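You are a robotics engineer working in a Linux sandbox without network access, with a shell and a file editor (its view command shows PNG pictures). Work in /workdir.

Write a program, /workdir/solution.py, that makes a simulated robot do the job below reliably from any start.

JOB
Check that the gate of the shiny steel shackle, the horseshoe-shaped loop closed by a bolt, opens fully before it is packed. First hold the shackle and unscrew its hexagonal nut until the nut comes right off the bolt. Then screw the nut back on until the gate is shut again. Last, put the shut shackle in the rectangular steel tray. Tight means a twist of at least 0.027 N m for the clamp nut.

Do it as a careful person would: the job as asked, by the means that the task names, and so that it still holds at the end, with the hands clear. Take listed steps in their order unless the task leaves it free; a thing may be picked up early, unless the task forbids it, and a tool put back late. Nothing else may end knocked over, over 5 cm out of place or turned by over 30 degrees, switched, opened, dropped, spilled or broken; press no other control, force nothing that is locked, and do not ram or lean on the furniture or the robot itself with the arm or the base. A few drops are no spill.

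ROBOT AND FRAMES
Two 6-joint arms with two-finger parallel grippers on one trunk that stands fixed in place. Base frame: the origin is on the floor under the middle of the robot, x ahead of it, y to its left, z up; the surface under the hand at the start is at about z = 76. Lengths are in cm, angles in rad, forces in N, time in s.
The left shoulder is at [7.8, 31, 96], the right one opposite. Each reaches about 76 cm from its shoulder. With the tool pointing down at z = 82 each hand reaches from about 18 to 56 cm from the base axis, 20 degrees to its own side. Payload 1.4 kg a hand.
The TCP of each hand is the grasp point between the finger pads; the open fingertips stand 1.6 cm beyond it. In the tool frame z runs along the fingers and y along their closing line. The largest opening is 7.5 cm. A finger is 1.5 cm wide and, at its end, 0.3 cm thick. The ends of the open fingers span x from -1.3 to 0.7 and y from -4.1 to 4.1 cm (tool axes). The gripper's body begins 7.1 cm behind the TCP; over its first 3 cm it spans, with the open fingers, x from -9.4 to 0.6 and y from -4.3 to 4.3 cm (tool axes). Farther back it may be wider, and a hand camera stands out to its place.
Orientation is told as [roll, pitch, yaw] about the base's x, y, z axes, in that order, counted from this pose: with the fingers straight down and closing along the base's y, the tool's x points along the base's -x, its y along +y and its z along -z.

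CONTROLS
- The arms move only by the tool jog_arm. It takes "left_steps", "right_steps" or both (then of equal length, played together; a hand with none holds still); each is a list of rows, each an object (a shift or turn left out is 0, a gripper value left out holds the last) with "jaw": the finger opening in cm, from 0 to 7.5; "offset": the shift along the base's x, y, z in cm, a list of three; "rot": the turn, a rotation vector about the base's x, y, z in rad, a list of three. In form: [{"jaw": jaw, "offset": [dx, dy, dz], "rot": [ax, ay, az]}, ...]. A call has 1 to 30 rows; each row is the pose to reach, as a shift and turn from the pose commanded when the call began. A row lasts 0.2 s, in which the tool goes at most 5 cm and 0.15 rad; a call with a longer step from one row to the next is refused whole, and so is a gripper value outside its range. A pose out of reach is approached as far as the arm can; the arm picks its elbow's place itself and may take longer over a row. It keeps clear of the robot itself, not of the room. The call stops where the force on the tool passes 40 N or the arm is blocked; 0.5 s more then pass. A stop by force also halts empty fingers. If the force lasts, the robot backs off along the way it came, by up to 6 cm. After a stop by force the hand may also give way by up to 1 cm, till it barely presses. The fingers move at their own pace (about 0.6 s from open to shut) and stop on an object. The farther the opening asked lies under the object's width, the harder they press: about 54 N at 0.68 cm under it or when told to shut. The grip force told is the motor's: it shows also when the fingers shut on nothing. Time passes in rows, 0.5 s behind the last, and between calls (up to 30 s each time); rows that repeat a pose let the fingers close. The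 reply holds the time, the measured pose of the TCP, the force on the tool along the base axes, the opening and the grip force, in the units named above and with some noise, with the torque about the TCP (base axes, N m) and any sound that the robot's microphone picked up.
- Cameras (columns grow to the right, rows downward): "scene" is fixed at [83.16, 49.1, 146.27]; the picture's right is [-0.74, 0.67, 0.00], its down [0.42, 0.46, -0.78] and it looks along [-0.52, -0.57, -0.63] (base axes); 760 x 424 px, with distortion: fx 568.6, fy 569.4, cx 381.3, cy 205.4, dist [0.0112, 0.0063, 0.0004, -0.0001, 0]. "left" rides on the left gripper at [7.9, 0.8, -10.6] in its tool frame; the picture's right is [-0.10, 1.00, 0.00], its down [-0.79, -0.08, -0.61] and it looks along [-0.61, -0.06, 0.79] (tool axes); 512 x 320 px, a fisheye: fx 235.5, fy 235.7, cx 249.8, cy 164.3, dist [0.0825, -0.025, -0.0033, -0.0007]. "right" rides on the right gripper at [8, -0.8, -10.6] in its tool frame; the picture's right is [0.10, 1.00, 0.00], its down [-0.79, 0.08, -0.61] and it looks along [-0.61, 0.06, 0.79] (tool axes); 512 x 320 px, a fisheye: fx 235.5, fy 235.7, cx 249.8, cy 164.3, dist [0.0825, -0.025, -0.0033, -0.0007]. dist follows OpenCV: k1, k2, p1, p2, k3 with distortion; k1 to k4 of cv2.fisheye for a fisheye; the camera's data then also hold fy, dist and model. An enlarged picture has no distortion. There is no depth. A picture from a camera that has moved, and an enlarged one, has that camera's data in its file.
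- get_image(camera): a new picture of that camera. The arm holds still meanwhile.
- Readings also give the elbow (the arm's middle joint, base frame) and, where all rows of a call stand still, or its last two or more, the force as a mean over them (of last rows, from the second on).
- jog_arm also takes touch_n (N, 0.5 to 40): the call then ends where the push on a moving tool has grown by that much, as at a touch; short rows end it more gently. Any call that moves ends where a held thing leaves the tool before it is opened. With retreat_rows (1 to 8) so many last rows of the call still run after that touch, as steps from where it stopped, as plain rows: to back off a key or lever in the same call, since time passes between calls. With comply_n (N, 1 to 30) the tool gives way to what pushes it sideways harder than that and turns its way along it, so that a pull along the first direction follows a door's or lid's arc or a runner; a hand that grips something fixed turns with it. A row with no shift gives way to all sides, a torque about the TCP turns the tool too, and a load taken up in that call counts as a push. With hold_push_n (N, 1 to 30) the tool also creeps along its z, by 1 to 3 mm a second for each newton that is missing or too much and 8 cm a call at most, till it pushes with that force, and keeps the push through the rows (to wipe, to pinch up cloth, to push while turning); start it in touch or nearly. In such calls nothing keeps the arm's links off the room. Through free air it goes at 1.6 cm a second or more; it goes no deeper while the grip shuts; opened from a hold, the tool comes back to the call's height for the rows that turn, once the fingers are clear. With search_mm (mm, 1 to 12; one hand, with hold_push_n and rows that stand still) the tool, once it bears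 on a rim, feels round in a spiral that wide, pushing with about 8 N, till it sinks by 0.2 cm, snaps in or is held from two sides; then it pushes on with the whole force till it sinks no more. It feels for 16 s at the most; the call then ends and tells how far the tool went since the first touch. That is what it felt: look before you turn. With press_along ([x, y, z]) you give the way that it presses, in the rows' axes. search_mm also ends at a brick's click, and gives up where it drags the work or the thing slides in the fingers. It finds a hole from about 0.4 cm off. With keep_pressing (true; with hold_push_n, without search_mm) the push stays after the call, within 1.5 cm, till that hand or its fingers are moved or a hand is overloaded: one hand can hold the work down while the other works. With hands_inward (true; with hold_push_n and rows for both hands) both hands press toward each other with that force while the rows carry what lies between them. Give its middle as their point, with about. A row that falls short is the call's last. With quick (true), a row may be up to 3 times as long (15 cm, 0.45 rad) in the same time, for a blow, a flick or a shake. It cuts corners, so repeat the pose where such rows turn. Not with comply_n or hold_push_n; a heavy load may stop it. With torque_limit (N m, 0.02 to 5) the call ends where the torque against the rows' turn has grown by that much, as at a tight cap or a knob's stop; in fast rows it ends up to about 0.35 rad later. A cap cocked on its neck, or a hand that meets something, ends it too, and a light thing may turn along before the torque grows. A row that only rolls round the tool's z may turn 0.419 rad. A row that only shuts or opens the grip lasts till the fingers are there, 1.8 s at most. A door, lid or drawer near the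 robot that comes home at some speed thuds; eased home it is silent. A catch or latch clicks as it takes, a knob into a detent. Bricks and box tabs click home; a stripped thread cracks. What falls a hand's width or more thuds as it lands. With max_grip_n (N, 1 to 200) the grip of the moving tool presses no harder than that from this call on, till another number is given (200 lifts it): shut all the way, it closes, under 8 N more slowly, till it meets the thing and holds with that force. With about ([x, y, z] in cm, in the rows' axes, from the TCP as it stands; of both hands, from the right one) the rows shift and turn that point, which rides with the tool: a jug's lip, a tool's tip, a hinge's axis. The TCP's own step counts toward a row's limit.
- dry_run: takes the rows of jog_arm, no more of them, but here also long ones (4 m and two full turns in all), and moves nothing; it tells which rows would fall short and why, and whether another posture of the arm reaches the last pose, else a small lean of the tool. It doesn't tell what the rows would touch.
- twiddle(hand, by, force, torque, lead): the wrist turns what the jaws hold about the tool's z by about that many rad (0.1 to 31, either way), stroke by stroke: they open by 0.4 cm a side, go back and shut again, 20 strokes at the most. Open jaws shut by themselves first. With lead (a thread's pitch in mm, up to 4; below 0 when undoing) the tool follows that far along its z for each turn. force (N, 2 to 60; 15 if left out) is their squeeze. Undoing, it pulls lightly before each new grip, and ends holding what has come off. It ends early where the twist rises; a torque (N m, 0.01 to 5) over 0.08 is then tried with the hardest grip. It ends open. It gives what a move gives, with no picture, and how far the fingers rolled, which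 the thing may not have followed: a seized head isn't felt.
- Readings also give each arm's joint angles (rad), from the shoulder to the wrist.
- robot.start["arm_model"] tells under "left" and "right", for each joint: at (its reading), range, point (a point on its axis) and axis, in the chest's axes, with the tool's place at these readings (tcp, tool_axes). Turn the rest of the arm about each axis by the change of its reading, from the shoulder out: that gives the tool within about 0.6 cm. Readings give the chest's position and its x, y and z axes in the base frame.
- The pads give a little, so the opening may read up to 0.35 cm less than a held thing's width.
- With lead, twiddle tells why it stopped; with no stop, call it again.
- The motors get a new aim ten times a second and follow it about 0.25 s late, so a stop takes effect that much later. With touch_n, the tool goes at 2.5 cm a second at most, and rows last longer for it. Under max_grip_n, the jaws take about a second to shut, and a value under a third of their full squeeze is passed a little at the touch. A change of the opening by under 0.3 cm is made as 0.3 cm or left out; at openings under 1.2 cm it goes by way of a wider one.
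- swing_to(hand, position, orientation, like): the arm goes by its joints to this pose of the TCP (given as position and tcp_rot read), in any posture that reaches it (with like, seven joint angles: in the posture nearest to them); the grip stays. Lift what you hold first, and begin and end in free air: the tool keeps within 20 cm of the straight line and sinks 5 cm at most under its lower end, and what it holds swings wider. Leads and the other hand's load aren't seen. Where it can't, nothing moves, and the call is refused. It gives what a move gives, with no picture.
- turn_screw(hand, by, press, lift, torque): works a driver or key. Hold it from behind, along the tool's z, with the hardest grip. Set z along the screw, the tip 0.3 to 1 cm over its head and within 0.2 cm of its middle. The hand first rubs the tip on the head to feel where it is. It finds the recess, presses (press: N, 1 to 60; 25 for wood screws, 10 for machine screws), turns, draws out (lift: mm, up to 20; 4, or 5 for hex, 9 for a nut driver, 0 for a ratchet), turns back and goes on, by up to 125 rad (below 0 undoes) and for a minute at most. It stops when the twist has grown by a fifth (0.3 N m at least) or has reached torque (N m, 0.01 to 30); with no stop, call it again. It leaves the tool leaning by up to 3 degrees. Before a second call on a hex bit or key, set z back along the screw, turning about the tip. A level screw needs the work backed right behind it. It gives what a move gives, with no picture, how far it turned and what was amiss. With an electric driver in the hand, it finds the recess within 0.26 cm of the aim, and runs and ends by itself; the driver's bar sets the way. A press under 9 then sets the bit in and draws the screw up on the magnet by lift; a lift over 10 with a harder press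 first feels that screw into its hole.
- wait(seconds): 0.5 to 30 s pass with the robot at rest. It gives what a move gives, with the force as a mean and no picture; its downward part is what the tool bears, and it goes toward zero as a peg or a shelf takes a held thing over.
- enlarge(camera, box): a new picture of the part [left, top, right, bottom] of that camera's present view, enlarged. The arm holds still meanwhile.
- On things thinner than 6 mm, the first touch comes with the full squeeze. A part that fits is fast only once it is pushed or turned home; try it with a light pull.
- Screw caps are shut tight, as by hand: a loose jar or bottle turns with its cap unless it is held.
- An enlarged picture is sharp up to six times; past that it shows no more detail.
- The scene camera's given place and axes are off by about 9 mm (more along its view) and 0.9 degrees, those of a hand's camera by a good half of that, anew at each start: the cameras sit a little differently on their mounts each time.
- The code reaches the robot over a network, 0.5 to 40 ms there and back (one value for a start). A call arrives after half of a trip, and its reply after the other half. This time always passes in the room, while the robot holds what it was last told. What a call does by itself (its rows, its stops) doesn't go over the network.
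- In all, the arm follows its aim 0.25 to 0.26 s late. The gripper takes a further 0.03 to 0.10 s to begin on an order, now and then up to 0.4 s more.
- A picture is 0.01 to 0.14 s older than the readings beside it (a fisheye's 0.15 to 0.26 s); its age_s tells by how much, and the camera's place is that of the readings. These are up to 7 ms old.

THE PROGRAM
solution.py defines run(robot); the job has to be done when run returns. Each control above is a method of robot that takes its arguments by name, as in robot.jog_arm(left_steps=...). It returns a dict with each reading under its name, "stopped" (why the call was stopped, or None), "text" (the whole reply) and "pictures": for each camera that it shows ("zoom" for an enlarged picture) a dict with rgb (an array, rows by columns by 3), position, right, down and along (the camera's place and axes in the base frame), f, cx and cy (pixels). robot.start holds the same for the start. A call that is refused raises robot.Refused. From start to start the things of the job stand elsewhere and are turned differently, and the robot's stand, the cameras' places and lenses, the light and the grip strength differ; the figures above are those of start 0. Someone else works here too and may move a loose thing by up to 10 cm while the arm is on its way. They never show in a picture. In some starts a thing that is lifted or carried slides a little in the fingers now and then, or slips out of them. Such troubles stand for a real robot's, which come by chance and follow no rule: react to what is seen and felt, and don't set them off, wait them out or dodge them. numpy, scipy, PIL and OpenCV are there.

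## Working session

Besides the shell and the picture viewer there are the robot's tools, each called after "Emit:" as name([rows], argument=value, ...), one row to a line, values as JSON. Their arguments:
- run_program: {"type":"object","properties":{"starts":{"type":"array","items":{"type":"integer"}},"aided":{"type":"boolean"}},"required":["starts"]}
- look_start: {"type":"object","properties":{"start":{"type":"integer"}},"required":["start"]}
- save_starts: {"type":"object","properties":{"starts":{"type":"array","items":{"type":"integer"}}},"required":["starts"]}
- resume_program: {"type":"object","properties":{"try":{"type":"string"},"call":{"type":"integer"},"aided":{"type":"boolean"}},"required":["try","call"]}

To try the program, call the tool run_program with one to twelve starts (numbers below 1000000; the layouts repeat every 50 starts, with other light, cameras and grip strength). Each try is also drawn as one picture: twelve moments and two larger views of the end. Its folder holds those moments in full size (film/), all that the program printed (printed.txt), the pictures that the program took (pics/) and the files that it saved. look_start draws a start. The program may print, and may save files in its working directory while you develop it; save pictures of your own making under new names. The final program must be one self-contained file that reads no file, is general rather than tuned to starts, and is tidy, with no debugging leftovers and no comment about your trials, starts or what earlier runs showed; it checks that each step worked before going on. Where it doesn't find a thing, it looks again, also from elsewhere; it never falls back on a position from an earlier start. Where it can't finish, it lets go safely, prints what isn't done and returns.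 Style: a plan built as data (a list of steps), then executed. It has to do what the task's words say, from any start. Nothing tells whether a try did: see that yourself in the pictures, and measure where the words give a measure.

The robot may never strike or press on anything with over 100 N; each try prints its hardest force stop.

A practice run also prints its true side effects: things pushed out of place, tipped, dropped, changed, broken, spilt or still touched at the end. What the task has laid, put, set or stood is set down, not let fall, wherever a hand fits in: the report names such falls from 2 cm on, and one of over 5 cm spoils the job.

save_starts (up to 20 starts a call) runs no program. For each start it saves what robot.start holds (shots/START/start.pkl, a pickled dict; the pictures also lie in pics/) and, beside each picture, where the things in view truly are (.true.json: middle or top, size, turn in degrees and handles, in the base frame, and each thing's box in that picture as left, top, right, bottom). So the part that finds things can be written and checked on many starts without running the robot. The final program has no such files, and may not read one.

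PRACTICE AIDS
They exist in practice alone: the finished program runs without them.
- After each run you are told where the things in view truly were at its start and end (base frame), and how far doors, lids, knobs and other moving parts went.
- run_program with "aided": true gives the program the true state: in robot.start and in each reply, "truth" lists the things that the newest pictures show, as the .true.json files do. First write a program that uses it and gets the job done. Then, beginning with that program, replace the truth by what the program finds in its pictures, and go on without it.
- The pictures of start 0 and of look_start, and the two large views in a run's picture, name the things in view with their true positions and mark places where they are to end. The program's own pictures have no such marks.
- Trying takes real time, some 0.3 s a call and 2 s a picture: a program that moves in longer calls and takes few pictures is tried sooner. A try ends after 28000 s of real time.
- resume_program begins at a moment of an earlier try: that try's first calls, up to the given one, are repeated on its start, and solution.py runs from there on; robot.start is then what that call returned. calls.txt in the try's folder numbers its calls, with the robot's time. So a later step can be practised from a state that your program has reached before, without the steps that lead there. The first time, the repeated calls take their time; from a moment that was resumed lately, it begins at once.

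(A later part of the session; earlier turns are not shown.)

```bash
cd /workdir && cat src/5_job.py
```

```text
# ----------------------------------------------------------------------------------------------
# The job
# ----------------------------------------------------------------------------------------------

SURE = .5                    # a fit with this score needs no second look
LIKELY = .38                 # one with a lower score is not believed
CLEAR_HEIGHT = BENCH + 12    # a hand, with the shackle in it, passes over the tray
RING_WIDTHS = (4.8, 6.3)     # openings that tell what is held
NUT_WIDTHS = (1.25, 1.9)
FULL_GRIP, NUT_GRIP = 200, 30
WIDE_OPEN, ROUND_NUT = 7.5, 2.7
SEAT_TORQUE = .08            # N m, three times what counts as tight
PARKED = (33, 38, 0, 0)      # x, y, heading and lean for the left hand; mirrored for the right
LOOKOUTS = [(36, 15, 0, 0), (46, 12, -.4, .35), (31, 32, -.9, -.1), (36, -3, -.8, .35), (48, 26, 0, .3)]
LEANS = (.55, .65, .75, .85, .3, 0)  # a hand that leans back sees the bolt, and reaches farther

Bearing = namedtuple('Bearing', 'aside y roll')
Grasp = namedtuple('Grasp', 'arm turn tool')


def high_pose(arm, x, y, turn, lean):
    return shifted(x, arm.sign * y, BENCH + 24) @ turned(z=arm.sign * turn) @ turned(y=-lean) @ FINGERS_DOWN


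def ring_grasp(lean, turn=0):
    """The tool's pose across the ring, in the frame of an upright shackle."""
    return shifted(RING_MIDDLE) @ turned(z=turn) @ shifted(-.44, 0, .75) @ turned(y=-lean) @ FINGERS_DOWN


def suits_work(arm, held):
    """Whether a hand that holds the shackle like this sees the nut and can offer it to the other hand."""
    off = ring_grasp(.7) @ (held if arm.side == 'left' else held @ OVERTURNED)
    return (np.abs(parts_of(shifted(-RING_MIDDLE) @ off @ shifted(RING_MIDDLE))) < (.9, .9, .9, .25, .38, .25)).all()


def slant(shackle):
    """How far the shackle is from lying flat."""
    return abs(shackle[2, 0] - LYING[2, 0])


def upright(shackle):
    """The shackle's frame with z upward, whichever way round it lies."""
    return shackle if shackle[2, 2] > 0 else shackle @ OVERTURNED


def inside_by(tray, points):
    """How far each point is within the tray's walls, seen from above."""
    return (TRAY_SIZE[:2] / 2 - np.abs(apply(inv(tray), points)[..., :2])).min(-1)


def find_shackle_near(camera, guess, shape=SHACKLE, pivots=(0,), well_known=False, either_way=False):
    """The shackle's pose in a hand's camera; looks the wider the less it finds."""
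    tilts = np.vstack([np.zeros(3), np.eye(3), -np.eye(3)])
    levels = [(.07, 50, tilts[:1], (0,), 2), (.2, 110, .08 * tilts, pivots, 4),
              (.45, 170, .15 * np.mgrid[-1:2, -1:2, -1:2].reshape(3, -1).T, (0,), 6)]
    fits = []
    for margin, reach, turns, swings, keep in levels[0 if well_known else 1:]:
        guesses = [guess @ pose(turn=turn) for turn in turns]
        guesses += [guess @ shifted(RING_MIDDLE) @ turned(y=a) @ shifted(-RING_MIDDLE) for a in swings if a]
        picture = camera.close_up(guess, shape.corners, margin)
        fits.append(search(picture, shape, guesses, reach, keep, either_way=either_way))
        if best_of(fits).score > SURE:
            break
    if best_of(fits).score < LIKELY:
        raise Setback(f'the {camera.name} camera does not show the shackle where it should be')
    return best_of(fits).pose


class Job:
    """The steps of the job, and what is known between them.

    The two arms' readings disagree by a centimetre or more, so each hand goes by its own camera."""

    def __init__(self, robot):
        link = Link(robot)
        self.arms = self.holder, self.turner = Arm(link, 'left'), Arm(link, 'right')
        self.scene = Camera(link, 'scene')
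        self.facts = {'hands apart'}
        self.tray = None         # the tray's pose
        self.glimpses = {}       # where each camera last seemed to show the tray
        self.lying = None        # the shackle's pose while no hand holds it
        self.free_spot = None    # where it lay at first: clear bench to work over
        self.held = None         # the shackle in the holder's tool frame
        self.seen = None         # the shackle by the turner's readings
        self.between = None      # from the holder's readings to the turner's
        self.nut_y = NUT_SEATED  # the nut's place along the bolt
        self.nut_in_hand = None  # the nut's middle in the turner's tool frame, while it is off

    # Looking ----------------------------------------------------------------------------------

    def look_round(self, spot, name):
        """What spot(camera) finds; the hands are moved about till some camera shows it."""
        free = [self.turner] if 'held' in self.facts else self.arms
        for camera in (self.scene, *(arm.camera for arm in free)):
            if (found := spot(camera)) is not None:
                return found
        if 'held' in self.facts:
            self.hold_aside()
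        for lookout, arm in product(LOOKOUTS, free):
            if (found := spot(self.scene)) is None:
                with suppress(Setback):
                    self.stand_off(arm, lookout)
                found = spot(arm.camera)
                self.stand_off(arm, PARKED)
            if found is not None:
                return found
        raise Setback(f'no camera shows the {name}')

    def spot_tray(self, camera):
        """The tray's pose, if it shows clearly, or fairly well at a place that another look bears out."""
        picture = camera.overview()
        hints = [T for by, T in [(None, self.tray), *self.glimpses.items()] if by is not camera and T is not None]
        guesses = find_rims(picture, 8) + [shifted(*-camera.offset) @ T for T in hints]
        tilt, reaches = (.08, (20, 14, 10, 8, 6, 4, 3, 2, 2)) if camera.arm else (.02, (10, 8, 6, 4, 3, 2, 2))
        trays = [fit_shape([picture], TRAY, guess, (3, 3, 1.5, tilt, tilt, .1), reaches).pose for guess in guesses]
        fit = best_of(Fit(picture.share_shown(TRAY, tray), tray) for tray in trays)
        tray = self.glimpses[camera] = camera.on_bench(fit.pose, 0)
        borne_out = any(norm((tray - T)[:2, 3]) < 3 for T in hints)
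        return tray if fit.score > (.52 if borne_out else .68) else None

    @staticmethod
    def spot_shackle(camera):
        """The pose of the lying shackle, if a close look at one of the things on the bench shows it."""
        tilt = .1 if camera.arm else .03
        for lump in find_lumps(camera.overview(), 5):
            picture = camera.close_up(lump, [(7, 0, 1), (-7, 0, 1), (0, 7, 1), (0, -7, 1)], .15)
            guesses = [lump @ turned(z=k * np.pi / 12) @ inv(pose(SHACKLE_MIDDLE)) @ LYING for k in range(24)]
            fit = search(picture, SHACKLE, guesses, 120, 5, (2, 2, 2, tilt, tilt, .2), either_way=True)
            if fit.score > SURE:
                return camera.on_bench(fit.pose, LYING[2, 3])
        return None

    def check_hold(self):
        """Makes sure that the shackle is still held, and sees how it sits in the fingers."""
        self.feel_shackle()
        tool = self.holder.tool
        self.held = inv(tool) @ find_shackle_near(self.holder.camera, tool @ self.held, well_known=True,
                                                  pivots=np.arange(-12, 6) * .12)

    def feel_shackle(self):
        if not self.holder.holds(RING_WIDTHS):
            raise Setback('the shackle is not between the fingers')

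    def sight(self, well_known=True):
        """Sees where the shackle is for the turner."""
        self.feel_shackle()
        shape = SHACKLE.behind(apply(inv(self.held), gripper_screen(self.holder.opening)))
        told = self.holder.tool @ self.held
        self.seen = find_shackle_near(self.turner.camera, self.between @ told, shape, well_known=well_known)
        self.between = self.seen @ inv(told)

    def nut_pictures(self, y, arms):
        """Close-ups of the place y on the bolt's axis, in the shackle's frame."""
        screens = [SHACKLE.triangles, apply(inv(self.seen) @ self.turner.tool, gripper_screen(self.turner.opening, .02))]
        pictures = []
        for arm in arms:
            shackle = self.seen if arm is self.turner else arm.tool @ self.held
            picture = arm.camera.close_up(shackle @ shifted(y=y), NUT.corners, 1.2)
            pictures.append(Picture(picture.data, inv(shackle) @ picture.camera, screens))
        return pictures

    def read_nut(self, within=.3):
        """Sees where the nut is on the bolt, and returns how it is turned."""
        self.check_hold()
        for arm in (self.holder, self.turner):
            if arm is self.turner:
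                self.sight()
            pictures = self.nut_pictures(self.nut_y, [arm])
            fit = scan_nut(pictures, shifted(y=self.nut_y), np.outer(np.arange(-within, within, .01), (0, 1, 0)))
            fit = fit_shape(pictures, NUT, fit.pose, (.01, .1, .01, .003, .2, .003), (5, 4, 3))
            if fit.score > .3:
                self.nut_y = fit.pose[1, 3]
                return parts_of(fit.pose)[4]
        raise Setback('the nut does not show on the bolt')

    def read_loose_nut(self):
        """Sees, with both hands' cameras, where the nut sits in the turner's fingers."""
        self.feel_nut()
        self.check_hold()
        self.sight()
        hand = inv(self.seen) @ self.turner.tool
        guess = hand @ pose(self.nut_in_hand, (np.pi / 2, 0, 0))
        pictures = self.nut_pictures(guess[1, 3], self.arms)
        fit = scan_nut(pictures, guess, np.mgrid[-.45:.46:.05, -.45:.46:.05, -.15:.16:.05].reshape(3, -1).T)
        fit = fit_shape(pictures, NUT, fit.pose, (.3, .3, .3, .05, .1, .05), (8, 6, 4, 3, 3))
        if fit.score < .35:
            raise Setback('the nut does not show between the fingers')
        self.nut_in_hand = apply(inv(hand), fit.pose[:3, 3])

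    def feel_nut(self):
        if not self.turner.holds(NUT_WIDTHS):
            raise Setback('the nut is not between the fingers')

    # Moving about the bolt ----------------------------------------------------------------------

    @staticmethod
    def stand_off(arm, place):
        arm.unfold()
        arm.rise(CLEAR_HEIGHT)
        arm.move(arm.chain.within_reach(high_pose(arm, *place)), 3)

    def hold_aside(self):
        """Takes the shackle back over the clear bench where it lay."""
        arm = self.holder
        place = pose(self.free_spot, (0, 0, heading(self.free_spot - arm.chain.shoulder)))
        arm.move(arm.chain.within_reach(shifted(z=8) @ self.resting(place, LEANS[0])))

    @property
    def stroke(self):
        """The lowest and the highest roll that the turner's wrist has room for."""
        return (-1, 2.14) if self.turner.side == 'right' else (-1.8, 1.34)

    @property
    def showing_roll(self):
        """The roll at which the holder's camera sees in between the turner's fingers."""
        return .7 * self.turner.sign

    @property
    def tip(self):
        """The point of the turner that is steered: the loose nut if it holds that, else its grasp point."""
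        return np.eye(4) if self.nut_in_hand is None else pose(self.nut_in_hand)

    def on_bolt(self, y, roll, lean=0., sunk=0.):
        """The turner's pose along the bolt with its tip at y; at no roll its camera is underneath.

        sunk shifts the tip toward the camera's side, and lean tilts the wrist the other way."""
        axis = self.seen[:3, 1]
        down = unit(axis * axis[2] - [0, 0, 1])
        T = pose(apply(self.seen, (0, y, 0)), np.column_stack([down, np.cross(axis, down), axis]))
        return T @ turned(z=roll) @ shifted(sunk) @ turned(y=lean) @ inv(self.tip)

    def off_from(self, target):
        return inv(target @ self.tip) @ self.turner.tool @ self.tip

    def bearing(self):
        """Where the turner is, in the terms of on_bolt: how far off the axis, y and roll."""
        at = self.off_from(self.on_bolt(0, 0))
        return Bearing(norm(at[:2, 3]), at[2, 3], heading(at[:, 0]))

    def centre(self, within, *place):
        """Brings the turner to a place of on_bolt, looking after every move."""
        for attempt in range(10):
            self.turner.settle(self.on_bolt(*place), .6)
            self.sight()
            if norm(self.off_from(self.on_bolt(*place))[:3, 3] * [1, 1, .6]) < within * (1 + .1 * attempt):
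                return
        raise Setback('the hand does not come to rest in line with the bolt')

    def roll(self, y, first, last, pitch=0., step=.11, **options):
        """Rolls the turner about the bolt; tells whether a torque limit ended that."""
        rolls = np.linspace(first, last, int(abs(last - first) / step) + 2)[1:]
        return self.turner.follow([self.on_bolt(y + pitch * (a - first) / (2 * np.pi), a) for a in rolls], **options)

    def grip_nut(self, roll):
        """Takes a new grip on the nut, with the fingertips clear of the shackle's ear."""
        if self.turner.opening < ROUND_NUT - .3:
            self.feel_shackle()
            self.turner.open(ROUND_NUT)
        y = min(NUT_SEATED - 1.25, self.nut_y - .7)
        self.centre(.18, y, roll)
        self.read_nut()
        self.turner.grip(NUT_GRIP)
        self.feel_nut()
        return self.bearing().y

    def turn_nut(self, first, last, **options):
        """One stroke from a new grip; tells whether a torque limit ended it."""
        stopped = self.roll(self.grip_nut(first), first, last, PITCH, touching=True, **options)
        self.nut_y += PITCH * (self.bearing().roll - first) / (2 * np.pi)
        return stopped

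    def nut_comes_along(self, y):
        """Pulls lightly at the gripped nut, from y. If the thread holds, the other hand follows."""
        def gap():
            return (self.holder.tool - self.turner.tool)[:3, 3] @ self.seen[:3, 1]
        before, roll = gap(), self.bearing().roll
        self.turner.move(self.on_bolt(y - 1.1, roll), .3, touching=True)
        if gap() - before > .7:
            return True
        self.turner.move(self.on_bolt(y, roll), .3, touching=True)
        return False

    # The steps ----------------------------------------------------------------------------------

    def find_tray(self):
        self.tray = self.look_round(self.spot_tray, 'tray')

    def find_shackle(self):
        self.lying = self.look_round(self.spot_shackle, 'shackle')
        if self.free_spot is None:
            self.free_spot = np.r_[apply(self.lying, SHACKLE_MIDDLE)[:2], BENCH]

    def calibrate(self):
        for arm in self.arms:
            for lookout in LOOKOUTS:
                self.stand_off(arm, lookout)
                pictures, openings = [], []
                for opening in (4, WIDE_OPEN):
                    arm.open(opening)
                    picture = arm.camera.close_up(arm.tool, [(0, -5.8, 0), (0, 5.8, 0)], 0)
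                    pictures.append(Picture(picture.data, arm.camera.mount))
                    openings.append(arm.opening)
                fit = fit_mount(pictures, openings)
                if fit.score > SURE + .1:
                    arm.camera.mount = fit.pose
                    break
< truncated lines 307-311 >
...def clear_of_tray(self, arm, tool):
        """Whether the camera and the open fingers of a hand at this pose keep off the tray's walls."""
        points = apply(tool, [arm.camera.mount[:3, 3], (0, 4, 0), (0, -4, 0)])
        over = np.maximum(points[:, 2] - BENCH - TRAY_SIZE[2], 0)
        return (np.hypot(inside_by(self.tray, points), over) > (2.8, 1, 1)).all()

    def best_grasp(self, arms, turns):
        """The grasp for the lying shackle: within reach, clear of the tray and, if it can be, fit for the work."""
        def drawbacks(grasp):
            arm, _, tool = grasp
            return arm.chain.shortfall(tool), not self.clear_of_tray(arm, tool), not suits_work(arm, inv(tool) @ self.lying)
        return min((Grasp(arm, turn, upright(self.lying) @ ring_grasp(lean, turn))
                    for turn, lean, arm in product(turns, LEANS, arms)), key=drawbacks)

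    def take_hold(self):
        """Picks the shackle up by its ring."""
        arm, turn, tool = self.best_grasp(self.arms if self.nut_in_hand is None else [self.holder], (0, np.pi))
        self.holder, self.turner = self.arms if arm is self.arms[0] else self.arms[::-1]
        sightings = [self.spot_shackle(self.scene)]
        arm.move(arm.chain.within_reach(shifted(z=3) @ tool @ shifted(z=-10)), 3)
        self.lying = find_shackle_near(arm.camera, self.lying, either_way=True)
        sightings.append(self.spot_shackle(self.scene))
        tool = self.best_grasp([arm], [turn]).tool
        for back in (6, 3, 1.2, 0, 0, 0, 0, 0):
            arm.settle(tool @ shifted(z=-back), 1.5 if back > 2 else .6)
            was, self.lying = self.lying, find_shackle_near(arm.camera, self.lying, well_known=True)
            if norm(apply(self.lying, SHACKLE.corners) - apply(was, SHACKLE.corners), axis=1).max() > 1.5:
                raise Setback('the shackle has been moved')
            tool = self.best_grasp([arm], [turn]).tool
            if norm((tool - arm.tool)[:3, 3]) < .28:
                break
        else:
            raise Setback('the hand does not come to rest round the ring')
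        self.held = inv(arm.tool) @ self.lying
        self.tray = self.scene.learn_offset(self.lying, *sightings) @ self.tray
        arm.grip(FULL_GRIP)
        self.feel_shackle()
        self.facts.add('held')
        arm.rise(CLEAR_HEIGHT)
        self.check_hold()

    def lay_aside(self):
        """Sets the shackle down where, and turned so that, a hand can take it as the work needs it."""
        arm, choices = self.holder, []
        spots = self.free_spot, apply(self.tray, (0, 0, TRAY_FLOOR))
        for (rank, spot), turn, lean in product(enumerate(spots), np.arange(-4, 5) * .45, LEANS):
            tool = self.resting(pose(spot, (0, 0, heading(spot - arm.chain.shoulder) + turn)), lean)
            shackle = tool @ self.held
            lacking = self.arms[int(shackle[2, 2] < 0)].chain.shortfall(upright(shackle) @ ring_grasp(.65))
            cost = lacking + 8 * slant(shackle) + rank + abs(turn) / 4
            choices.append(((arm.chain.shortfall(tool), not self.clear_of_tray(arm, tool), cost), tool))
        self.stand_off(self.turner, PARKED)
        self.set_down(min(choices, key=lambda choice: choice[0])[1])

    def bring_hands_together(self):
        """Holds the shackle low over the bench, the nut tilted up toward the turner, which comes to it."""
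        holder, turner = self.holder, self.turner
        self.check_hold()
        if not suits_work(holder, self.held):
            self.lay_aside()
            raise Setback('the shackle has to be taken anew')
        x, y, _ = self.free_spot
        y -= max(x - 52, 0) * np.tan(heading(self.free_spot - turner.chain.shoulder))
        spot = np.array([np.clip(x, 48, 52), holder.sign * np.clip(holder.sign * y, 2, 13), BENCH + 11])
        turn = (sum(heading(spot - arm.chain.shoulder) for arm in self.arms) - holder.sign * np.pi / 2) / 2
        tool = turned(z=turn) @ turned(x=-.6 * holder.sign) @ ring_grasp(.65)
        holder.settle(pose(spot - (tool @ self.held)[:3, 3]) @ tool)
        self.check_hold()
        self.seen, self.between = holder.tool @ self.held, np.eye(4)
        if self.nut_in_hand is None:
            turner.open(ROUND_NUT)
        if self.bearing().aside > 3:
            turner.move(self.on_bolt(-16, .5), 3)
        self.facts.discard('hands apart')
        for y in (-10, -7):
            turner.move(self.on_bolt(y, .5))
            self.sight(well_known=False)
        self.centre(.3, -5.8, .5)

    def unscrew(self):
        low, high = self.stroke
        for _ in range(20):
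            self.turn_nut(high, low)
            y = self.bearing().y
            if self.nut_y < NUT_AT_THREAD + .1 and self.nut_comes_along(y):
                self.feel_nut()
                self.nut_in_hand = np.array([0, 0, self.nut_y - y])
                return
        raise Setback('the nut does not come off the thread')

    def take_nut_off(self):
        """Draws the nut well clear of the bolt and sees that it is."""
        self.turner.move(self.on_bolt(NUT_AT_TIP - 2.5, self.bearing().roll), .4, touching=True)
        self.turner.move(self.on_bolt(NUT_AT_TIP - 2, self.showing_roll))
        self.read_loose_nut()
        if self.bearing().y > NUT_AT_TIP - 1:
            raise Setback('the nut is not clear of the bolt')

    def slip_nut_on(self, roll, push):
        """Tries once to get the nut over the end of the bolt, and tells whether it went.

        The nut has less play than the arms. So it is offered aslant, till the bolt's edge dips into
        its hole, drawn sideways against that edge, which centres it, and only then straightened."""
        lean, hook = .25, .4
        self.sight()
        self.turner.settle(self.on_bolt(NUT_AT_TIP - 1, roll), .6)
        self.read_loose_nut()
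        self.centre(.18, NUT_AT_TIP - .5, roll, lean, -hook)
        for place in ((push - .25, roll, lean, -hook), (push - .25, roll, lean, hook), (push, roll, 0, hook), (push, roll)):
            self.turner.move(self.on_bolt(*place), .12, .02, touching=True)
        self.sight()
        if self.bearing().aside < .25 and self.bearing().y < NUT_AT_THREAD - .1:
            self.turner.move(self.on_bolt(push, roll), .12, .02, touching=True)
            self.sight()
        self.feel_nut()
        return self.bearing().y > NUT_AT_THREAD - .2 and self.bearing().aside < .25

    def start_thread(self):
        """Puts the nut on the bolt and turns it, under a light push, till the thread holds."""
        roll, push = self.showing_roll, NUT_AT_THREAD + .4
        for _ in range(8):
            if self.slip_nut_on(roll, push):
                self.roll(push, roll, self.stroke[1], touching=True, torque_limit=.15)
                if not self.nut_comes_along(NUT_AT_THREAD - .2):
                    self.nut_in_hand, self.nut_y = None, NUT_AT_THREAD
                    return
            self.turner.move(self.on_bolt(NUT_AT_TIP - 2.5, self.bearing().roll), .4, touching=True)
        raise Setback('the nut does not take the thread')

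    def run_nut_down(self):
        for _ in range(20):
            if self.turn_nut(*self.stroke, torque_limit=SEAT_TORQUE) and self.nut_y > NUT_SEATED - .1:
                return
        raise Setback('the nut does not reach its seat')

    def tighten(self):
        """Twists the nut against its seat and lets go under the twist, so that it isn't turned back."""
        if not self.turn_nut(-.7, 0, step=.03, torque_limit=SEAT_TORQUE):
            self.facts.discard('nut down')
            raise Setback('the nut still turns freely')
        self.sight()
        _, y, roll = self.bearing()
        self.roll(y, roll, roll + .1, step=.03, touching=True)
        twisted = self.read_nut()
        self.turner.open(ROUND_NUT)
        if abs(np.sin(3 * (self.read_nut() - twisted))) > .35 or self.nut_y < NUT_SEATED - .1:
            raise Setback('the nut did not stay against its seat')

    def part_hands(self):
        self.turner.back_off(7)
        self.stand_off(self.turner, PARKED)

    def resting(self, place, lean):
        """The holder's pose that sets the shackle down on the middle of a level frame, with this lean."""
        tool = turned(y=-lean) @ FINGERS_DOWN
        corners = apply(tool @ self.held, SHACKLE.corners)
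        low, high = corners.min(0), corners.max(0)
        return place @ shifted(*-(low + high)[:2] / 2, -low[2]) @ tool

    def place_in_tray(self):
        """The holder's pose that lays the shackle flattest and nearest to the middle of the tray."""
        arm, choices = self.holder, []
        turn = heading(self.tray[:3, 3] - arm.chain.shoulder)
        for x, y, lean in product(range(-6, 7, 2), range(-4, 5), np.arange(0, .86, .05)):
            spot = *apply(self.tray, (x, y, 0))[:2], BENCH + TRAY_FLOOR
            tool = self.resting(pose(spot, (0, 0, turn)), lean)
            room = inside_by(self.tray, apply(tool @ self.held, SHACKLE.corners)).min()
            if room > 1.5 and self.clear_of_tray(arm, tool):
                choices.append((15 * slant(tool @ self.held) - min(room, 4) + .1 * np.hypot(x, y), tool))
        for _, tool in sorted(choices, key=lambda choice: choice[0]):
            if not arm.chain.shortfall(shifted(z=4) @ tool):
                return tool
        raise Setback('the tray is out of reach')

    def lay_in_tray(self):
        """Carries the shackle over the tray, following that if it has been moved, and sets it down."""
        arm = self.holder
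        arm.rise(CLEAR_HEIGHT)
        self.check_hold()
        self.turner.camera.learn_offset(self.tray, self.spot_tray(self.turner.camera))
        for _ in range(5):
            arm.move(arm.chain.within_reach(shifted(z=8) @ self.place_in_tray()))
            self.check_hold()
            was = self.tray
            self.find_tray()
            if norm((self.tray - was)[:2, 3]) < 1.5:
                return self.set_down(self.place_in_tray())
        raise Setback('the tray does not stay in one place')

    def set_down(self, tool):
        """Lowers the shackle toward this pose of the holder till it is borne, and lets go."""
        arm = self.holder
        if arm.lower(tool) > 2.2:
            arm.rise(CLEAR_HEIGHT)
            raise Setback('the shackle meets something on its way down')
        self.feel_shackle()
        self.lying = arm.tool @ self.held
        arm.open(WIDE_OPEN)
        self.facts.discard('held')
        arm.move(arm.chain.within_reach(shifted(z=10) @ arm.tool @ shifted(z=-4)), .8)

    def confirm(self):
        """Takes the hand away and sees that the shackle lies in the tray."""
        self.facts.discard('laid down')
        self.lying = find_shackle_near(self.holder.camera, self.lying)
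        self.stand_off(self.holder, PARKED)
        self.find_tray()
        if inside_by(self.tray, apply(self.lying, SHACKLE_MIDDLE)) < 2 or abs(self.lying[2, 2]) < .97:
            raise Setback('the shackle does not lie flat within the walls')
        self.facts.add('laid down')

    # After a setback ----------------------------------------------------------------------------

    def take_stock(self):
        """Parts the hands and drops the facts that no longer hold."""
        holder, turner = self.holder, self.turner
        if not holder.holds(RING_WIDTHS):
            self.facts -= {'held', 'shackle found', 'tray found'}
            holder.open(WIDE_OPEN)
        if self.nut_in_hand is not None and not turner.holds(NUT_WIDTHS):
            self.facts -= {'nut loose', 'gate opened'}
            self.nut_in_hand, self.nut_y = None, NUT_AT_THREAD - .15
        if 'hands apart' not in self.facts:
            self.facts = self.facts - {'hands together'} | {'hands apart'}
            if 'held' not in self.facts:
                holder.back_off(7)
            if self.nut_in_hand is None:
                if 'held' not in self.facts and turner.holds(NUT_WIDTHS):
                    turner.lower(shifted(z=BENCH + 4 - turner.tool[2, 3]) @ turner.tool)
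                turner.open(ROUND_NUT)
            turner.back_off(7)
        if 'held' not in self.facts or 'nut tight' in self.facts:
            self.stand_off(turner, PARKED)
        if 'held' not in self.facts:
            self.stand_off(holder, PARKED)

    def put_away(self, arm):
        """Sets whatever the hand holds on the clear bench, and takes the hand away."""
        if arm.holds(RING_WIDTHS) or arm.holds(NUT_WIDTHS):
            spot = self.free_spot + (0, 4 * arm.sign, 2)
            tool = pose(spot, (0, 0, heading(spot - arm.chain.shoulder))) @ turned(y=-.75) @ FINGERS_DOWN
            arm.rise(CLEAR_HEIGHT)
            arm.lower(arm.chain.within_reach(tool))
            arm.open(min(arm.opening + 2, WIDE_OPEN))
        self.stand_off(arm, PARKED)


# ----------------------------------------------------------------------------------------------
# The plan
# ----------------------------------------------------------------------------------------------

# A step is due while neither the fact that it gives nor the one that it is needed for holds.
Step = namedtuple('Step', 'name action gives needed_for tries')

PLAN = [
    Step('find the tray', Job.find_tray, 'tray found', 'laid down', 2),
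    Step('find the shackle', Job.find_shackle, 'shackle found', 'laid down', 2),
    Step('find how the hand cameras sit', Job.calibrate, 'calibrated', 'laid down', 3),
    Step('take hold of the shackle', Job.take_hold, 'held', 'laid down', 8),
    Step('bring the free hand to the nut', Job.bring_hands_together, 'hands together', 'nut tight', 8),
    Step('unscrew the nut', Job.unscrew, 'nut loose', 'gate opened', 6),
    Step('take the nut right off the bolt', Job.take_nut_off, 'gate opened', 'nut on', 4),
    Step('start the nut on the thread again', Job.start_thread, 'nut on', 'nut down', 6),
    Step('screw the nut down', Job.run_nut_down, 'nut down', 'nut tight', 6),
    Step('tighten the nut', Job.tighten, 'nut tight', 'laid down', 6),
    Step('take the free hand away', Job.part_hands, 'hands apart', 'laid down', 3),
    Step('lay the shackle in the tray', Job.lay_in_tray, 'laid down', 'packed', 6),
    Step('see that it lies in the tray', Job.confirm, 'packed', 'packed', 3),
]


def run(robot):
    job, setbacks = Job(robot), Counter()
    while due := [step for step in PLAN if not {step.gives, step.needed_for} & job.facts]:
        step = due[0]
        if setbacks[step] == step.tries:
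            for arm in (job.turner, job.holder):
                with suppress(Setback):
                    job.put_away(arm)
            print(f"Not done: {'; '.join(step.name for step in due)}.")
            return
        try:
            step.action(job)
            job.facts.add(step.gives)
            print(f'Done: {step.name}.')
        except Setback as setback:
            print(f'Could not {step.name}: {setback}.')
            setbacks[step] += 1
            with suppress(Setback):
                job.take_stock()
```

```bash
cd /workdir && cat src/1_geom.py src/2_models.py src/4_robot.py; sed -n 300,316p src/5_job.py
```

```text
"""Checks that the gate of a steel shackle opens, shuts it again and lays the shackle in its tray.

One hand holds the shackle by its ring. The other unscrews the nut, takes it right off, sets it
on again and screws it tight. The arms' readings are too coarse for that, so the hands are guided
by fitting edge models of the shackle and the nut to the pictures of their own cameras.

The steps are listed in PLAN, at the end. Lengths are in cm, angles in rad; poses are 4 x 4 matrices.
"""
from collections import Counter, namedtuple
from contextlib import suppress
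from copy import copy
from functools import cached_property
from itertools import filterfalse, product

import cv2
import numpy as np
from numpy.linalg import inv, norm
from scipy.spatial.transform import Rotation


class Setback(Exception):
    """A step did not come out as it should; the plan takes stock and tries again."""


# ----------------------------------------------------------------------------------------------
# Poses
# ----------------------------------------------------------------------------------------------

def pose(shift=(0, 0, 0), turn=(0, 0, 0)):
    """The pose with this position and this rotation (a rotation vector or a matrix)."""
    turn = np.asarray(turn, float)
    T = np.eye(4)
    T[:3, :3] = cv2.Rodrigues(turn)[0] if turn.ndim == 1 else Rotation.from_matrix(turn).as_matrix()
    T[:3, 3] = shift
    return T


def shifted(x=0, y=0, z=0):
    return pose((x, y, z))


def turned(x=0, y=0, z=0):
    return pose(turn=(x, y, z))


def parts_of(T):
    """Position and rotation vector of a pose, as six numbers."""
    return np.r_[T[:3, 3], Rotation.from_matrix(T[:3, :3]).as_rotvec()]


def apply(T, points):
    return np.asarray(points, float) @ T[:3, :3].T + T[:3, 3]


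def unit(v):
    return v / (norm(v, axis=-1, keepdims=True) + 1e-12)


def heading(v):
    return np.arctan2(v[1], v[0])


FINGERS_DOWN = turned(y=np.pi)
OVERTURNED = turned(x=np.pi)


# ----------------------------------------------------------------------------------------------
# Shapes
# ----------------------------------------------------------------------------------------------

def loft(rings, closed=False):
    """Corners and outward faces of the solid through these rings: capped, or closed on itself."""
    corners, n, count = np.vstack(rings), len(rings[0]), len(rings)
    faces = [[k * n + i, k * n + (i + 1) % n, (k + 1) % count * n + (i + 1) % n, (k + 1) % count * n + i]
             for k in range(count if closed else count - 1) for i in range(n)]
    if not closed:
        faces += [list(range(n))[::-1], list(range(len(corners) - n, len(corners)))]
    volume = sum(np.linalg.det(corners[[f[0], f[i], f[i + 1]]]) for f in faces for i in range(1, len(f) - 1))
    return corners, [f if volume > 0 else f[::-1] for f in faces]


def lathe(profile, sides, closed=False):
    """A solid about the y axis from (radius, y) pairs."""
    a = np.arange(sides) * 2 * np.pi / sides
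    return loft([np.c_[r * np.cos(a), np.full(sides, y), r * np.sin(a)] for r, y in profile], closed)


def hidden(points, eye, triangles):
    """Which points lie behind one of the triangles, seen from the eye."""
    a, b, c = (triangles - eye).transpose(1, 0, 2)
    normal = np.cross(b - a, c - a)
    depth = (normal * a).sum(1)
    a, b, c, normal, depth = (v[depth < 0] for v in (a, b, c, normal, depth))
    ray = points - eye - .06 * unit(points - eye)
    inside = (ray @ np.cross(a, b).T < 0) & (ray @ np.cross(b, c).T < 0) & (ray @ np.cross(c, a).T < 0)
    return (inside & (ray @ normal.T < depth)).any(1)


class Shape:
    """A group of solids that can tell which of its edges show from a viewpoint."""

    def __init__(self, solids, spacing=.2):
        corners, faces = [], []
        for solid_corners, solid_faces in solids:
            faces += [[i + len(corners) for i in f] for f in solid_faces]
            corners += list(solid_corners)
        self.spacing = spacing
        self.corners = V = np.array(corners)
        self.normals = unit(np.array([np.cross(V[f], np.roll(V[f], -1, 0)).sum(0) for f in faces]))
        self.triangles = V[np.array([[f[0], f[i], f[i + 1]] for f in faces for i in range(1, len(f) - 1)])]
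        face_of = {(f[i - 1], f[i]): k for k, f in enumerate(faces) for i in range(len(f))}
        self.edges = np.array([[i, j, k, face_of[j, i]] for (i, j), k in face_of.items() if i < j])
        self.sharp = (self.normals[self.edges[:, 2]] * self.normals[self.edges[:, 3]]).sum(1) < np.cos(.72)

    def behind(self, screen):
        """The same shape with a screen that moves along with it."""
        screened = copy(self)
        screened.triangles = np.concatenate([self.triangles, screen])
        return screened

    def outline(self, eye, screens=(), thinning=1):
        """Points on the visible silhouettes and creases, and the edges' directions there."""
        V, E = self.corners, self.edges
        first, second = (((eye - V[E[:, 0]]) * self.normals[E[:, k]]).sum(1) > 0 for k in (2, 3))
        E = E[(first != second) | (self.sharp & first)]
        counts = np.round(norm(V[E[:, 1]] - V[E[:, 0]], axis=1) / (self.spacing * thinning) + .1).astype(int)
        along = np.concatenate([(np.arange(n) + .5) / max(n, 1) for n in counts])[:, None]
        E = np.repeat(E, counts, 0)
        runs = V[E[:, 1]] - V[E[:, 0]]
        points = V[E[:, 0]] + along * runs
        seen = ~hidden(points, eye, np.concatenate([self.triangles, *screens]))
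        return points[seen], unit(runs[seen])


def shackle_solids():
    """Band, spacer, bolt and bolt head. The origin is on the bolt, midway between the ears;
    x points to the ring and y to the bolt's head."""
    outer = [(-1.207, 2.11), (-.013, 2.12), (2.278, 1.766), (3.221, 1.876), (4.082, 2.554),
             (5.194, 2.857), (6.34, 2.695), (7.343, 2.087), (8.006, 1.138), (8.243, 0)]
    inner = [(-1.201, 1.775), (-.019, 1.786), (2.246, 1.435), (3.352, 1.567), (4.228, 2.258),
             (5.216, 2.526), (6.232, 2.384), (7.111, 1.846), (7.702, 1.009), (7.909, 0)]
    outer, inner = (half + [(x, -y) for x, y in half[-2::-1]] for half in (outer, inner))
    h = 1.104
    return [loft([np.array([[*o, h], [*i, h], [*i, -h], [*o, -h]]) for o, i in zip(outer, inner)]),
            lathe([(1.474, -1.724), (1.598, -1.6), (1.598, 1.6), (1.474, 1.724)], 32),
            lathe([(.336, -3.709), (.439, -3.606), (.439, -2.1)], 20),
            lathe([(.842, 2.183), (.842, 2.702)], 6)]


def tray_solids():
    """The origin is the middle of the tray's underside; x runs along it."""
    def ring(inset, z, radius=1.2):
        angles = np.array([k * np.pi / 2 + a for k in range(4) for a in np.linspace(1e-3, np.pi / 2 - 1e-3, 4)])
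        way = np.c_[np.cos(angles), np.sin(angles)]
        return np.c_[np.sign(way) * (TRAY_SIZE[:2] / 2 - radius) + way * (radius - inset), np.full(len(way), z)]
    return [loft([ring(0, 0), ring(0, TRAY_SIZE[2]), ring(.25, TRAY_SIZE[2]), ring(.25, TRAY_FLOOR)])]


def gripper_screen(opening, margin=.08):
    """Triangles, in the tool frame, round all that the fingers and the gripper's body hide."""
    front, pad = .65 + margin, opening / 2 - margin
    solids = [loft([np.array([[front, side * pad, z], [front, side * (pad + thick + 2 * margin), z],
                              [back - margin, side * (pad + thick + 2 * margin), z], [back - margin, side * pad, z]])
                    for z, back, thick in [(1.55 + margin, -.44, .27), (-1.25, -2.95, .77), (-7.1, -8.3, 3.2)]])
              for side in (1, -1)]
    solids.append(loft([np.array([[.6, 4.3, z], [.6, -4.3, z], [-9.4, -4.3, z], [-9.4, 4.3, z]]) for z in (-7.1, -10)]))
    return Shape(solids).triangles


def finger_outline(opening, spacing):
    """Points and directions of the finger edges that a hand's own camera sees, in the tool frame."""
    chain = np.array([(.64, 2.39, -5.08), (.64, .765, -1.25), (.65, .27, 1.56), (.6, 0, 1.51),
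                      (-.44, 0, 1.5), (-1.71, 0, .09), (-5.48, .26, -4.04)]) + [0, opening / 2, 0]
    points, runs = [], []
    for side in (1, -1):
        for a, b in zip(chain[:-1] * [1, side, 1], chain[1:] * [1, side, 1]):
            n = max(2, int(norm(b - a) / spacing))
            points += [a + (k + .5) / n * (b - a) for k in range(n)]
            runs += [unit(b - a) * side] * n
    return np.array(points), np.array(runs)


BENCH = 76.
TRAY_SIZE = np.array([26., 18., 4.])
TRAY_FLOOR = .3
RING_MIDDLE = 5.19                      # x of the ring's widest place
SHACKLE_MIDDLE = (3.3, 0, 0)
LYING = shifted(z=1.6) @ turned(y=.06)  # the shackle at rest, from the surface under its bolt
PITCH = .15
NUT_SEATED = -2.62                      # y of the nut's middle: against the ear,
NUT_AT_THREAD = -3.5                    # where the thread begins to hold,
NUT_AT_TIP = -4.05                      # and against the end of the bolt

SHACKLE = Shape(shackle_solids())
NUT = Shape([lathe([(.866, -.345), (.866, .345), (.481, .345), (.481, -.345)], 6, closed=True)], .07)
TRAY = Shape(tray_solids(), .6)


# ----------------------------------------------------------------------------------------------
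# The robot
# ----------------------------------------------------------------------------------------------

class Link:
    """Passes calls on to the robot and keeps its newest readings."""

    def __init__(self, robot):
        self.robot, self.readings = robot, dict(robot.start)

    def call(self, control, **arguments):
        try:
            reply = getattr(self.robot, control)(**arguments)
        except self.robot.Refused as refusal:
            raise Setback(f'{control} was refused ({refusal})') from refusal
        self.readings.update(reply)
        return reply


class Camera:
    """The scene camera, or the camera on an arm's hand."""

    def __init__(self, link, name, arm=None):
        self.link, self.name, self.arm = link, name, arm
        self.lens = link.robot.start['pictures'][name]
        told = pose(self.lens['position'], np.column_stack([self.lens[axis] for axis in ('right', 'down', 'along')]))
        self.mount = inv(arm.tool) @ told if arm else told
        self.offset = np.zeros(2)  # from where it shows things on the bench to where the hands meet them

    def placed(self, data):
        if not self.arm:
            return Picture(data, self.mount)
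        return Picture(data, self.arm.tool @ self.mount, [apply(self.arm.tool, gripper_screen(self.arm.opening))])

    def on_bench(self, T, height):
        """The pose of a far thing that shows at T and lies this high over the bench."""
        ray = (T - self.placed(self.lens).camera)[:3, 3]
        return shifted(*self.offset) @ pose(ray * (BENCH + height - T[2, 3]) / ray[2]) @ T

    def learn_offset(self, known, *sightings):
        """Corrects the offset by the newest sighting of a thing whose pose is known; returns the correction."""
        errors = [(known - shown)[:2, 3] for shown in sightings if shown is not None]
        error = errors[-1] if errors and norm(errors[-1]) < 4.5 else np.zeros(2)
        self.offset += error
        return shifted(*error)

    def overview(self):
        return self.placed(self.link.call('get_image', camera=self.name)['pictures'][self.name])

    def close_up(self, T, points, margin):
        """An enlarged picture of these points of the frame T, with a margin (a share of their span)."""
        whole = self.placed(self.lens)
        pixels = whole.project(T, points)
        low, high = pixels.min(0), pixels.max(0)
        half = np.clip((high - low).max() * (.5 + margin), 20, whole.size[1] / 2)
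        middle = np.clip((low + high) / 2, half, whole.size - half)
        box = [round(v) for v in (*(middle - half), *(middle + half))]
        return self.placed(self.link.call('enlarge', camera=self.name, box=box)['pictures']['zoom'])


class Chain:
    """The kinematics of one arm."""

    JOINTS = [0, 1, 3, 4, 5, 6]

    def __init__(self, start, side):
        model, chest = start['arm_model'][side], np.array(start['chest position'])
        self.rest, self.limits, points, axes = (np.array(model[k])[self.JOINTS] for k in ('at', 'range', 'point', 'axis'))
        self.points, self.axes = points + chest, unit(axes)
        self.tool = pose(model['tcp'] + chest, np.transpose(model['tool_axes']))
        self.shoulder = self.points[0]

    def forward(self, angles):
        """The tool's pose and its Jacobian."""
        T, points, axes = np.eye(4), [], []
        for point, axis, angle in zip(self.points, self.axes, angles - self.rest):
            points.append(apply(T, point))
            axes.append(T[:3, :3] @ axis)
            T = T @ pose(point, axis * angle) @ pose(-point)
        T = T @ self.tool
        return T, np.hstack([np.cross(axes, T[:3, 3] - points), axes]).T

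    def solve(self, T, angles=None):
        """Joint angles for the pose T, near the given ones, and by how much they miss it."""
        if angles is None:
            angles = np.array([heading(T[:3, 3] - self.shoulder) * self.axes[0, 2], .6, 1.4, .5, 1.57, 0])
        weights = np.array([1, 1, 1, 20, 20, 20])
        for _ in range(60):
            at, jacobian = self.forward(angles)
            miss = weights * np.r_[T[:3, 3] - at[:3, 3], cv2.Rodrigues(T[:3, :3] @ at[:3, :3].T)[0].ravel()]
            if norm(miss) < .005:
                break
            jacobian = weights[:, None] * jacobian
            change = np.linalg.solve(jacobian.T @ jacobian + .5 * np.eye(6), jacobian.T @ miss)
            angles = np.clip(angles + change * .4 / max(np.abs(change).max(), .4), *self.limits.T)
        return angles, norm(miss)

    def outward(self, T, distance):
        """The pose T, shifted level and straight away from the shoulder."""
        return pose(distance * unit((T[:3, 3] - self.shoulder) * [1, 1, 0])) @ T

    def shortfall(self, T):
        """0 if the pose can be taken with some reach to spare, else about the distance that is lacking."""
        return round(self.solve(self.outward(T, 1.2))[1], 1)

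    def within_reach(self, T):
        """The pose T, drawn toward the shoulder as far as needed."""
        nearer = (self.outward(T, -distance) for distance in range(16))
        return next(filterfalse(self.shortfall, nearer), T)


class Arm:
    """An arm whose commands allow for the sag and the friction of its soft joints."""

    FRICTION = np.array([.0034, .011, .005, .005, .0055, .0048])  # how far each joint trails its command

    def __init__(self, link, side):
        self.link, self.side, self.sign = link, side, 1 if side == 'left' else -1
        self.chain = Chain(link.robot.start, side)
        self.camera = Camera(link, side, self)
        self.sag, self.command = np.zeros(6), self.angles

    def reading(self, name):
        return self.link.readings[f'{self.side}_{name}']

    @property
    def tool(self):
        return pose(self.reading('position'), Rotation.from_euler('xyz', self.reading('tcp_rot')).as_matrix()) @ FINGERS_DOWN

    @property
    def opening(self):
        return self.reading('grip_width')

    @property
    def angles(self):
        return self.chain.solve(self.tool, np.array(self.reading('joint angles'))[Chain.JOINTS])[0]

    def holds(self, widths):
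        return widths[0] < self.opening < widths[1]

    def jog(self, rows, **options):
        return self.link.call('jog_arm', **{f'{self.side}_steps': rows}, **options)

    def open(self, opening):
        self.jog([dict(jaw=opening)] * 2)

    def grip(self, force):
        self.jog([dict(jaw=0)] * 2, max_grip_n=force)

    def follow(self, poses, touching=False, **options):
        """Goes through the poses, a row each. Tells whether a torque limit ended the move.

        The sag is learnt from every move that isn't touching anything."""
        angles, before, aims = self.angles, self.chain.forward(self.command)[0], []
        lead = np.clip(self.command - angles - self.sag, -self.FRICTION, self.FRICTION)
        for T in poses:
            last, angles = angles, self.chain.solve(T, angles)[0]
            if not aims or norm(angles - last) > 1e-5:
                lead = self.FRICTION * np.tanh((angles - last) / .0015)
            aim = self.chain.forward(angles + self.sag + lead)[0]
            aims.append(np.r_[(aim - before)[:3, 3], parts_of(aim @ inv(before))[3:]])
        if norm(aims[0][3:]) > .1:
            aims.insert(0, aims[0] / 2)
        reply = self.jog([dict(offset=aim[:3].tolist(), rot=aim[3:].tolist()) for aim in aims], **options)
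        stopped, fell_short = reply['stopped'], 'out of reach' in reply['text']
        if stopped or fell_short:
            self.command = self.angles + self.sag
        else:
            self.command = angles + self.sag + lead
            self.sag += 0 if touching else .6 * np.clip(angles - self.angles, -.02, .02)
        if stopped and 'torque' not in stopped:
            raise Setback(f'the {self.side} arm was {stopped}')
        if fell_short and np.abs(angles - self.angles).max() > .15:
            raise Setback(f'the {self.side} arm fell short of its aim')
        return bool(stopped)

    def move(self, T, step=2., turn_step=.12, touching=False):
        """Goes to T in a straight line, turning the way that the joints allow, and comes to rest."""
        start, first = self.tool[:3, 3], self.angles
        last, miss = self.chain.solve(T, first if norm(parts_of(inv(T) @ self.tool)[3:]) < .5 else None)
        if miss > .5:
            raise Setback(f'the {self.side} arm cannot reach {T[:3, 3].round()}')
        swing = max(norm(self.chain.forward(angles)[1][3:] @ (last - first)) for angles in np.linspace(first, last, 4))
        count = int(max(norm(T[:3, 3] - start) / step, swing / turn_step, np.abs(last - first).max() / .12)) + 1
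        poses = [pose(start + t * (T[:3, 3] - start), self.chain.forward(first + t * (last - first))[0][:3, :3])
                 for t in np.arange(1, count + 1) / count]
        poses += poses[-1:] * (count > 1)
        for k in range(0, len(poses), 29):
            self.follow(poses[k:k + 29], touching)

    def settle(self, T, step=2.):
        """Goes to T and corrects till the readings agree with it."""
        for attempt in range(4):
            miss = parts_of(inv(T) @ self.tool)
            if norm(miss[:3]) < .08 + .04 * attempt and norm(miss[3:]) < .02:
                break
            self.move(T, step)

    def rise(self, height):
        if self.tool[2, 3] < height - 1:
            self.move(self.chain.within_reach(shifted(z=height - self.tool[2, 3]) @ self.tool), 1.2)

    def back_off(self, distance):
        self.move(self.tool @ shifted(z=-distance), .7, touching=True)

    def unfold(self):
        """Takes a hand that is drawn in close to the trunk out to where it has room to turn."""
        cramped = 25 - norm((self.tool[:3, 3] - self.chain.shoulder)[:2])
        if cramped > 3:
            self.move(self.chain.outward(self.tool, cramped))

    def lower(self, T):
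        """Comes down toward T till something bears the hand or its load; tells how far over T that is."""
        for height in (8, 6.5, 5):
            self.move(self.chain.within_reach(shifted(z=height) @ T))
        for height in np.arange(4, -5, -.6):
            self.move(shifted(z=height) @ T, .3, touching=True)
            if (over := (self.tool - T)[2, 3]) > height + 1.2:
                return over
        raise Setback(f'the {self.side} hand finds nothing to set its load on')


                    picture = arm.camera.close_up(arm.tool, [(0, -5.8, 0), (0, 5.8, 0)], 0)
                    pictures.append(Picture(picture.data, arm.camera.mount))
                    openings.append(arm.opening)
                fit = fit_mount(pictures, openings)
                if fit.score > SURE + .1:
                    arm.camera.mount = fit.pose
                    break
            else:
                raise Setback(f'the {arm.side} camera does not show its own fingers')
            self.stand_off(arm, PARKED)

    def clear_of_tray(self, arm, tool):
        """Whether the camera and the open fingers of a hand at this pose keep off the tray's walls."""
        points = apply(tool, [arm.camera.mount[:3, 3], (0, 4, 0), (0, -4, 0)])
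        over = np.maximum(points[:, 2] - BENCH - TRAY_SIZE[2], 0)
        return (np.hypot(inside_by(self.tray, points), over) > (2.8, 1, 1)).all()
```

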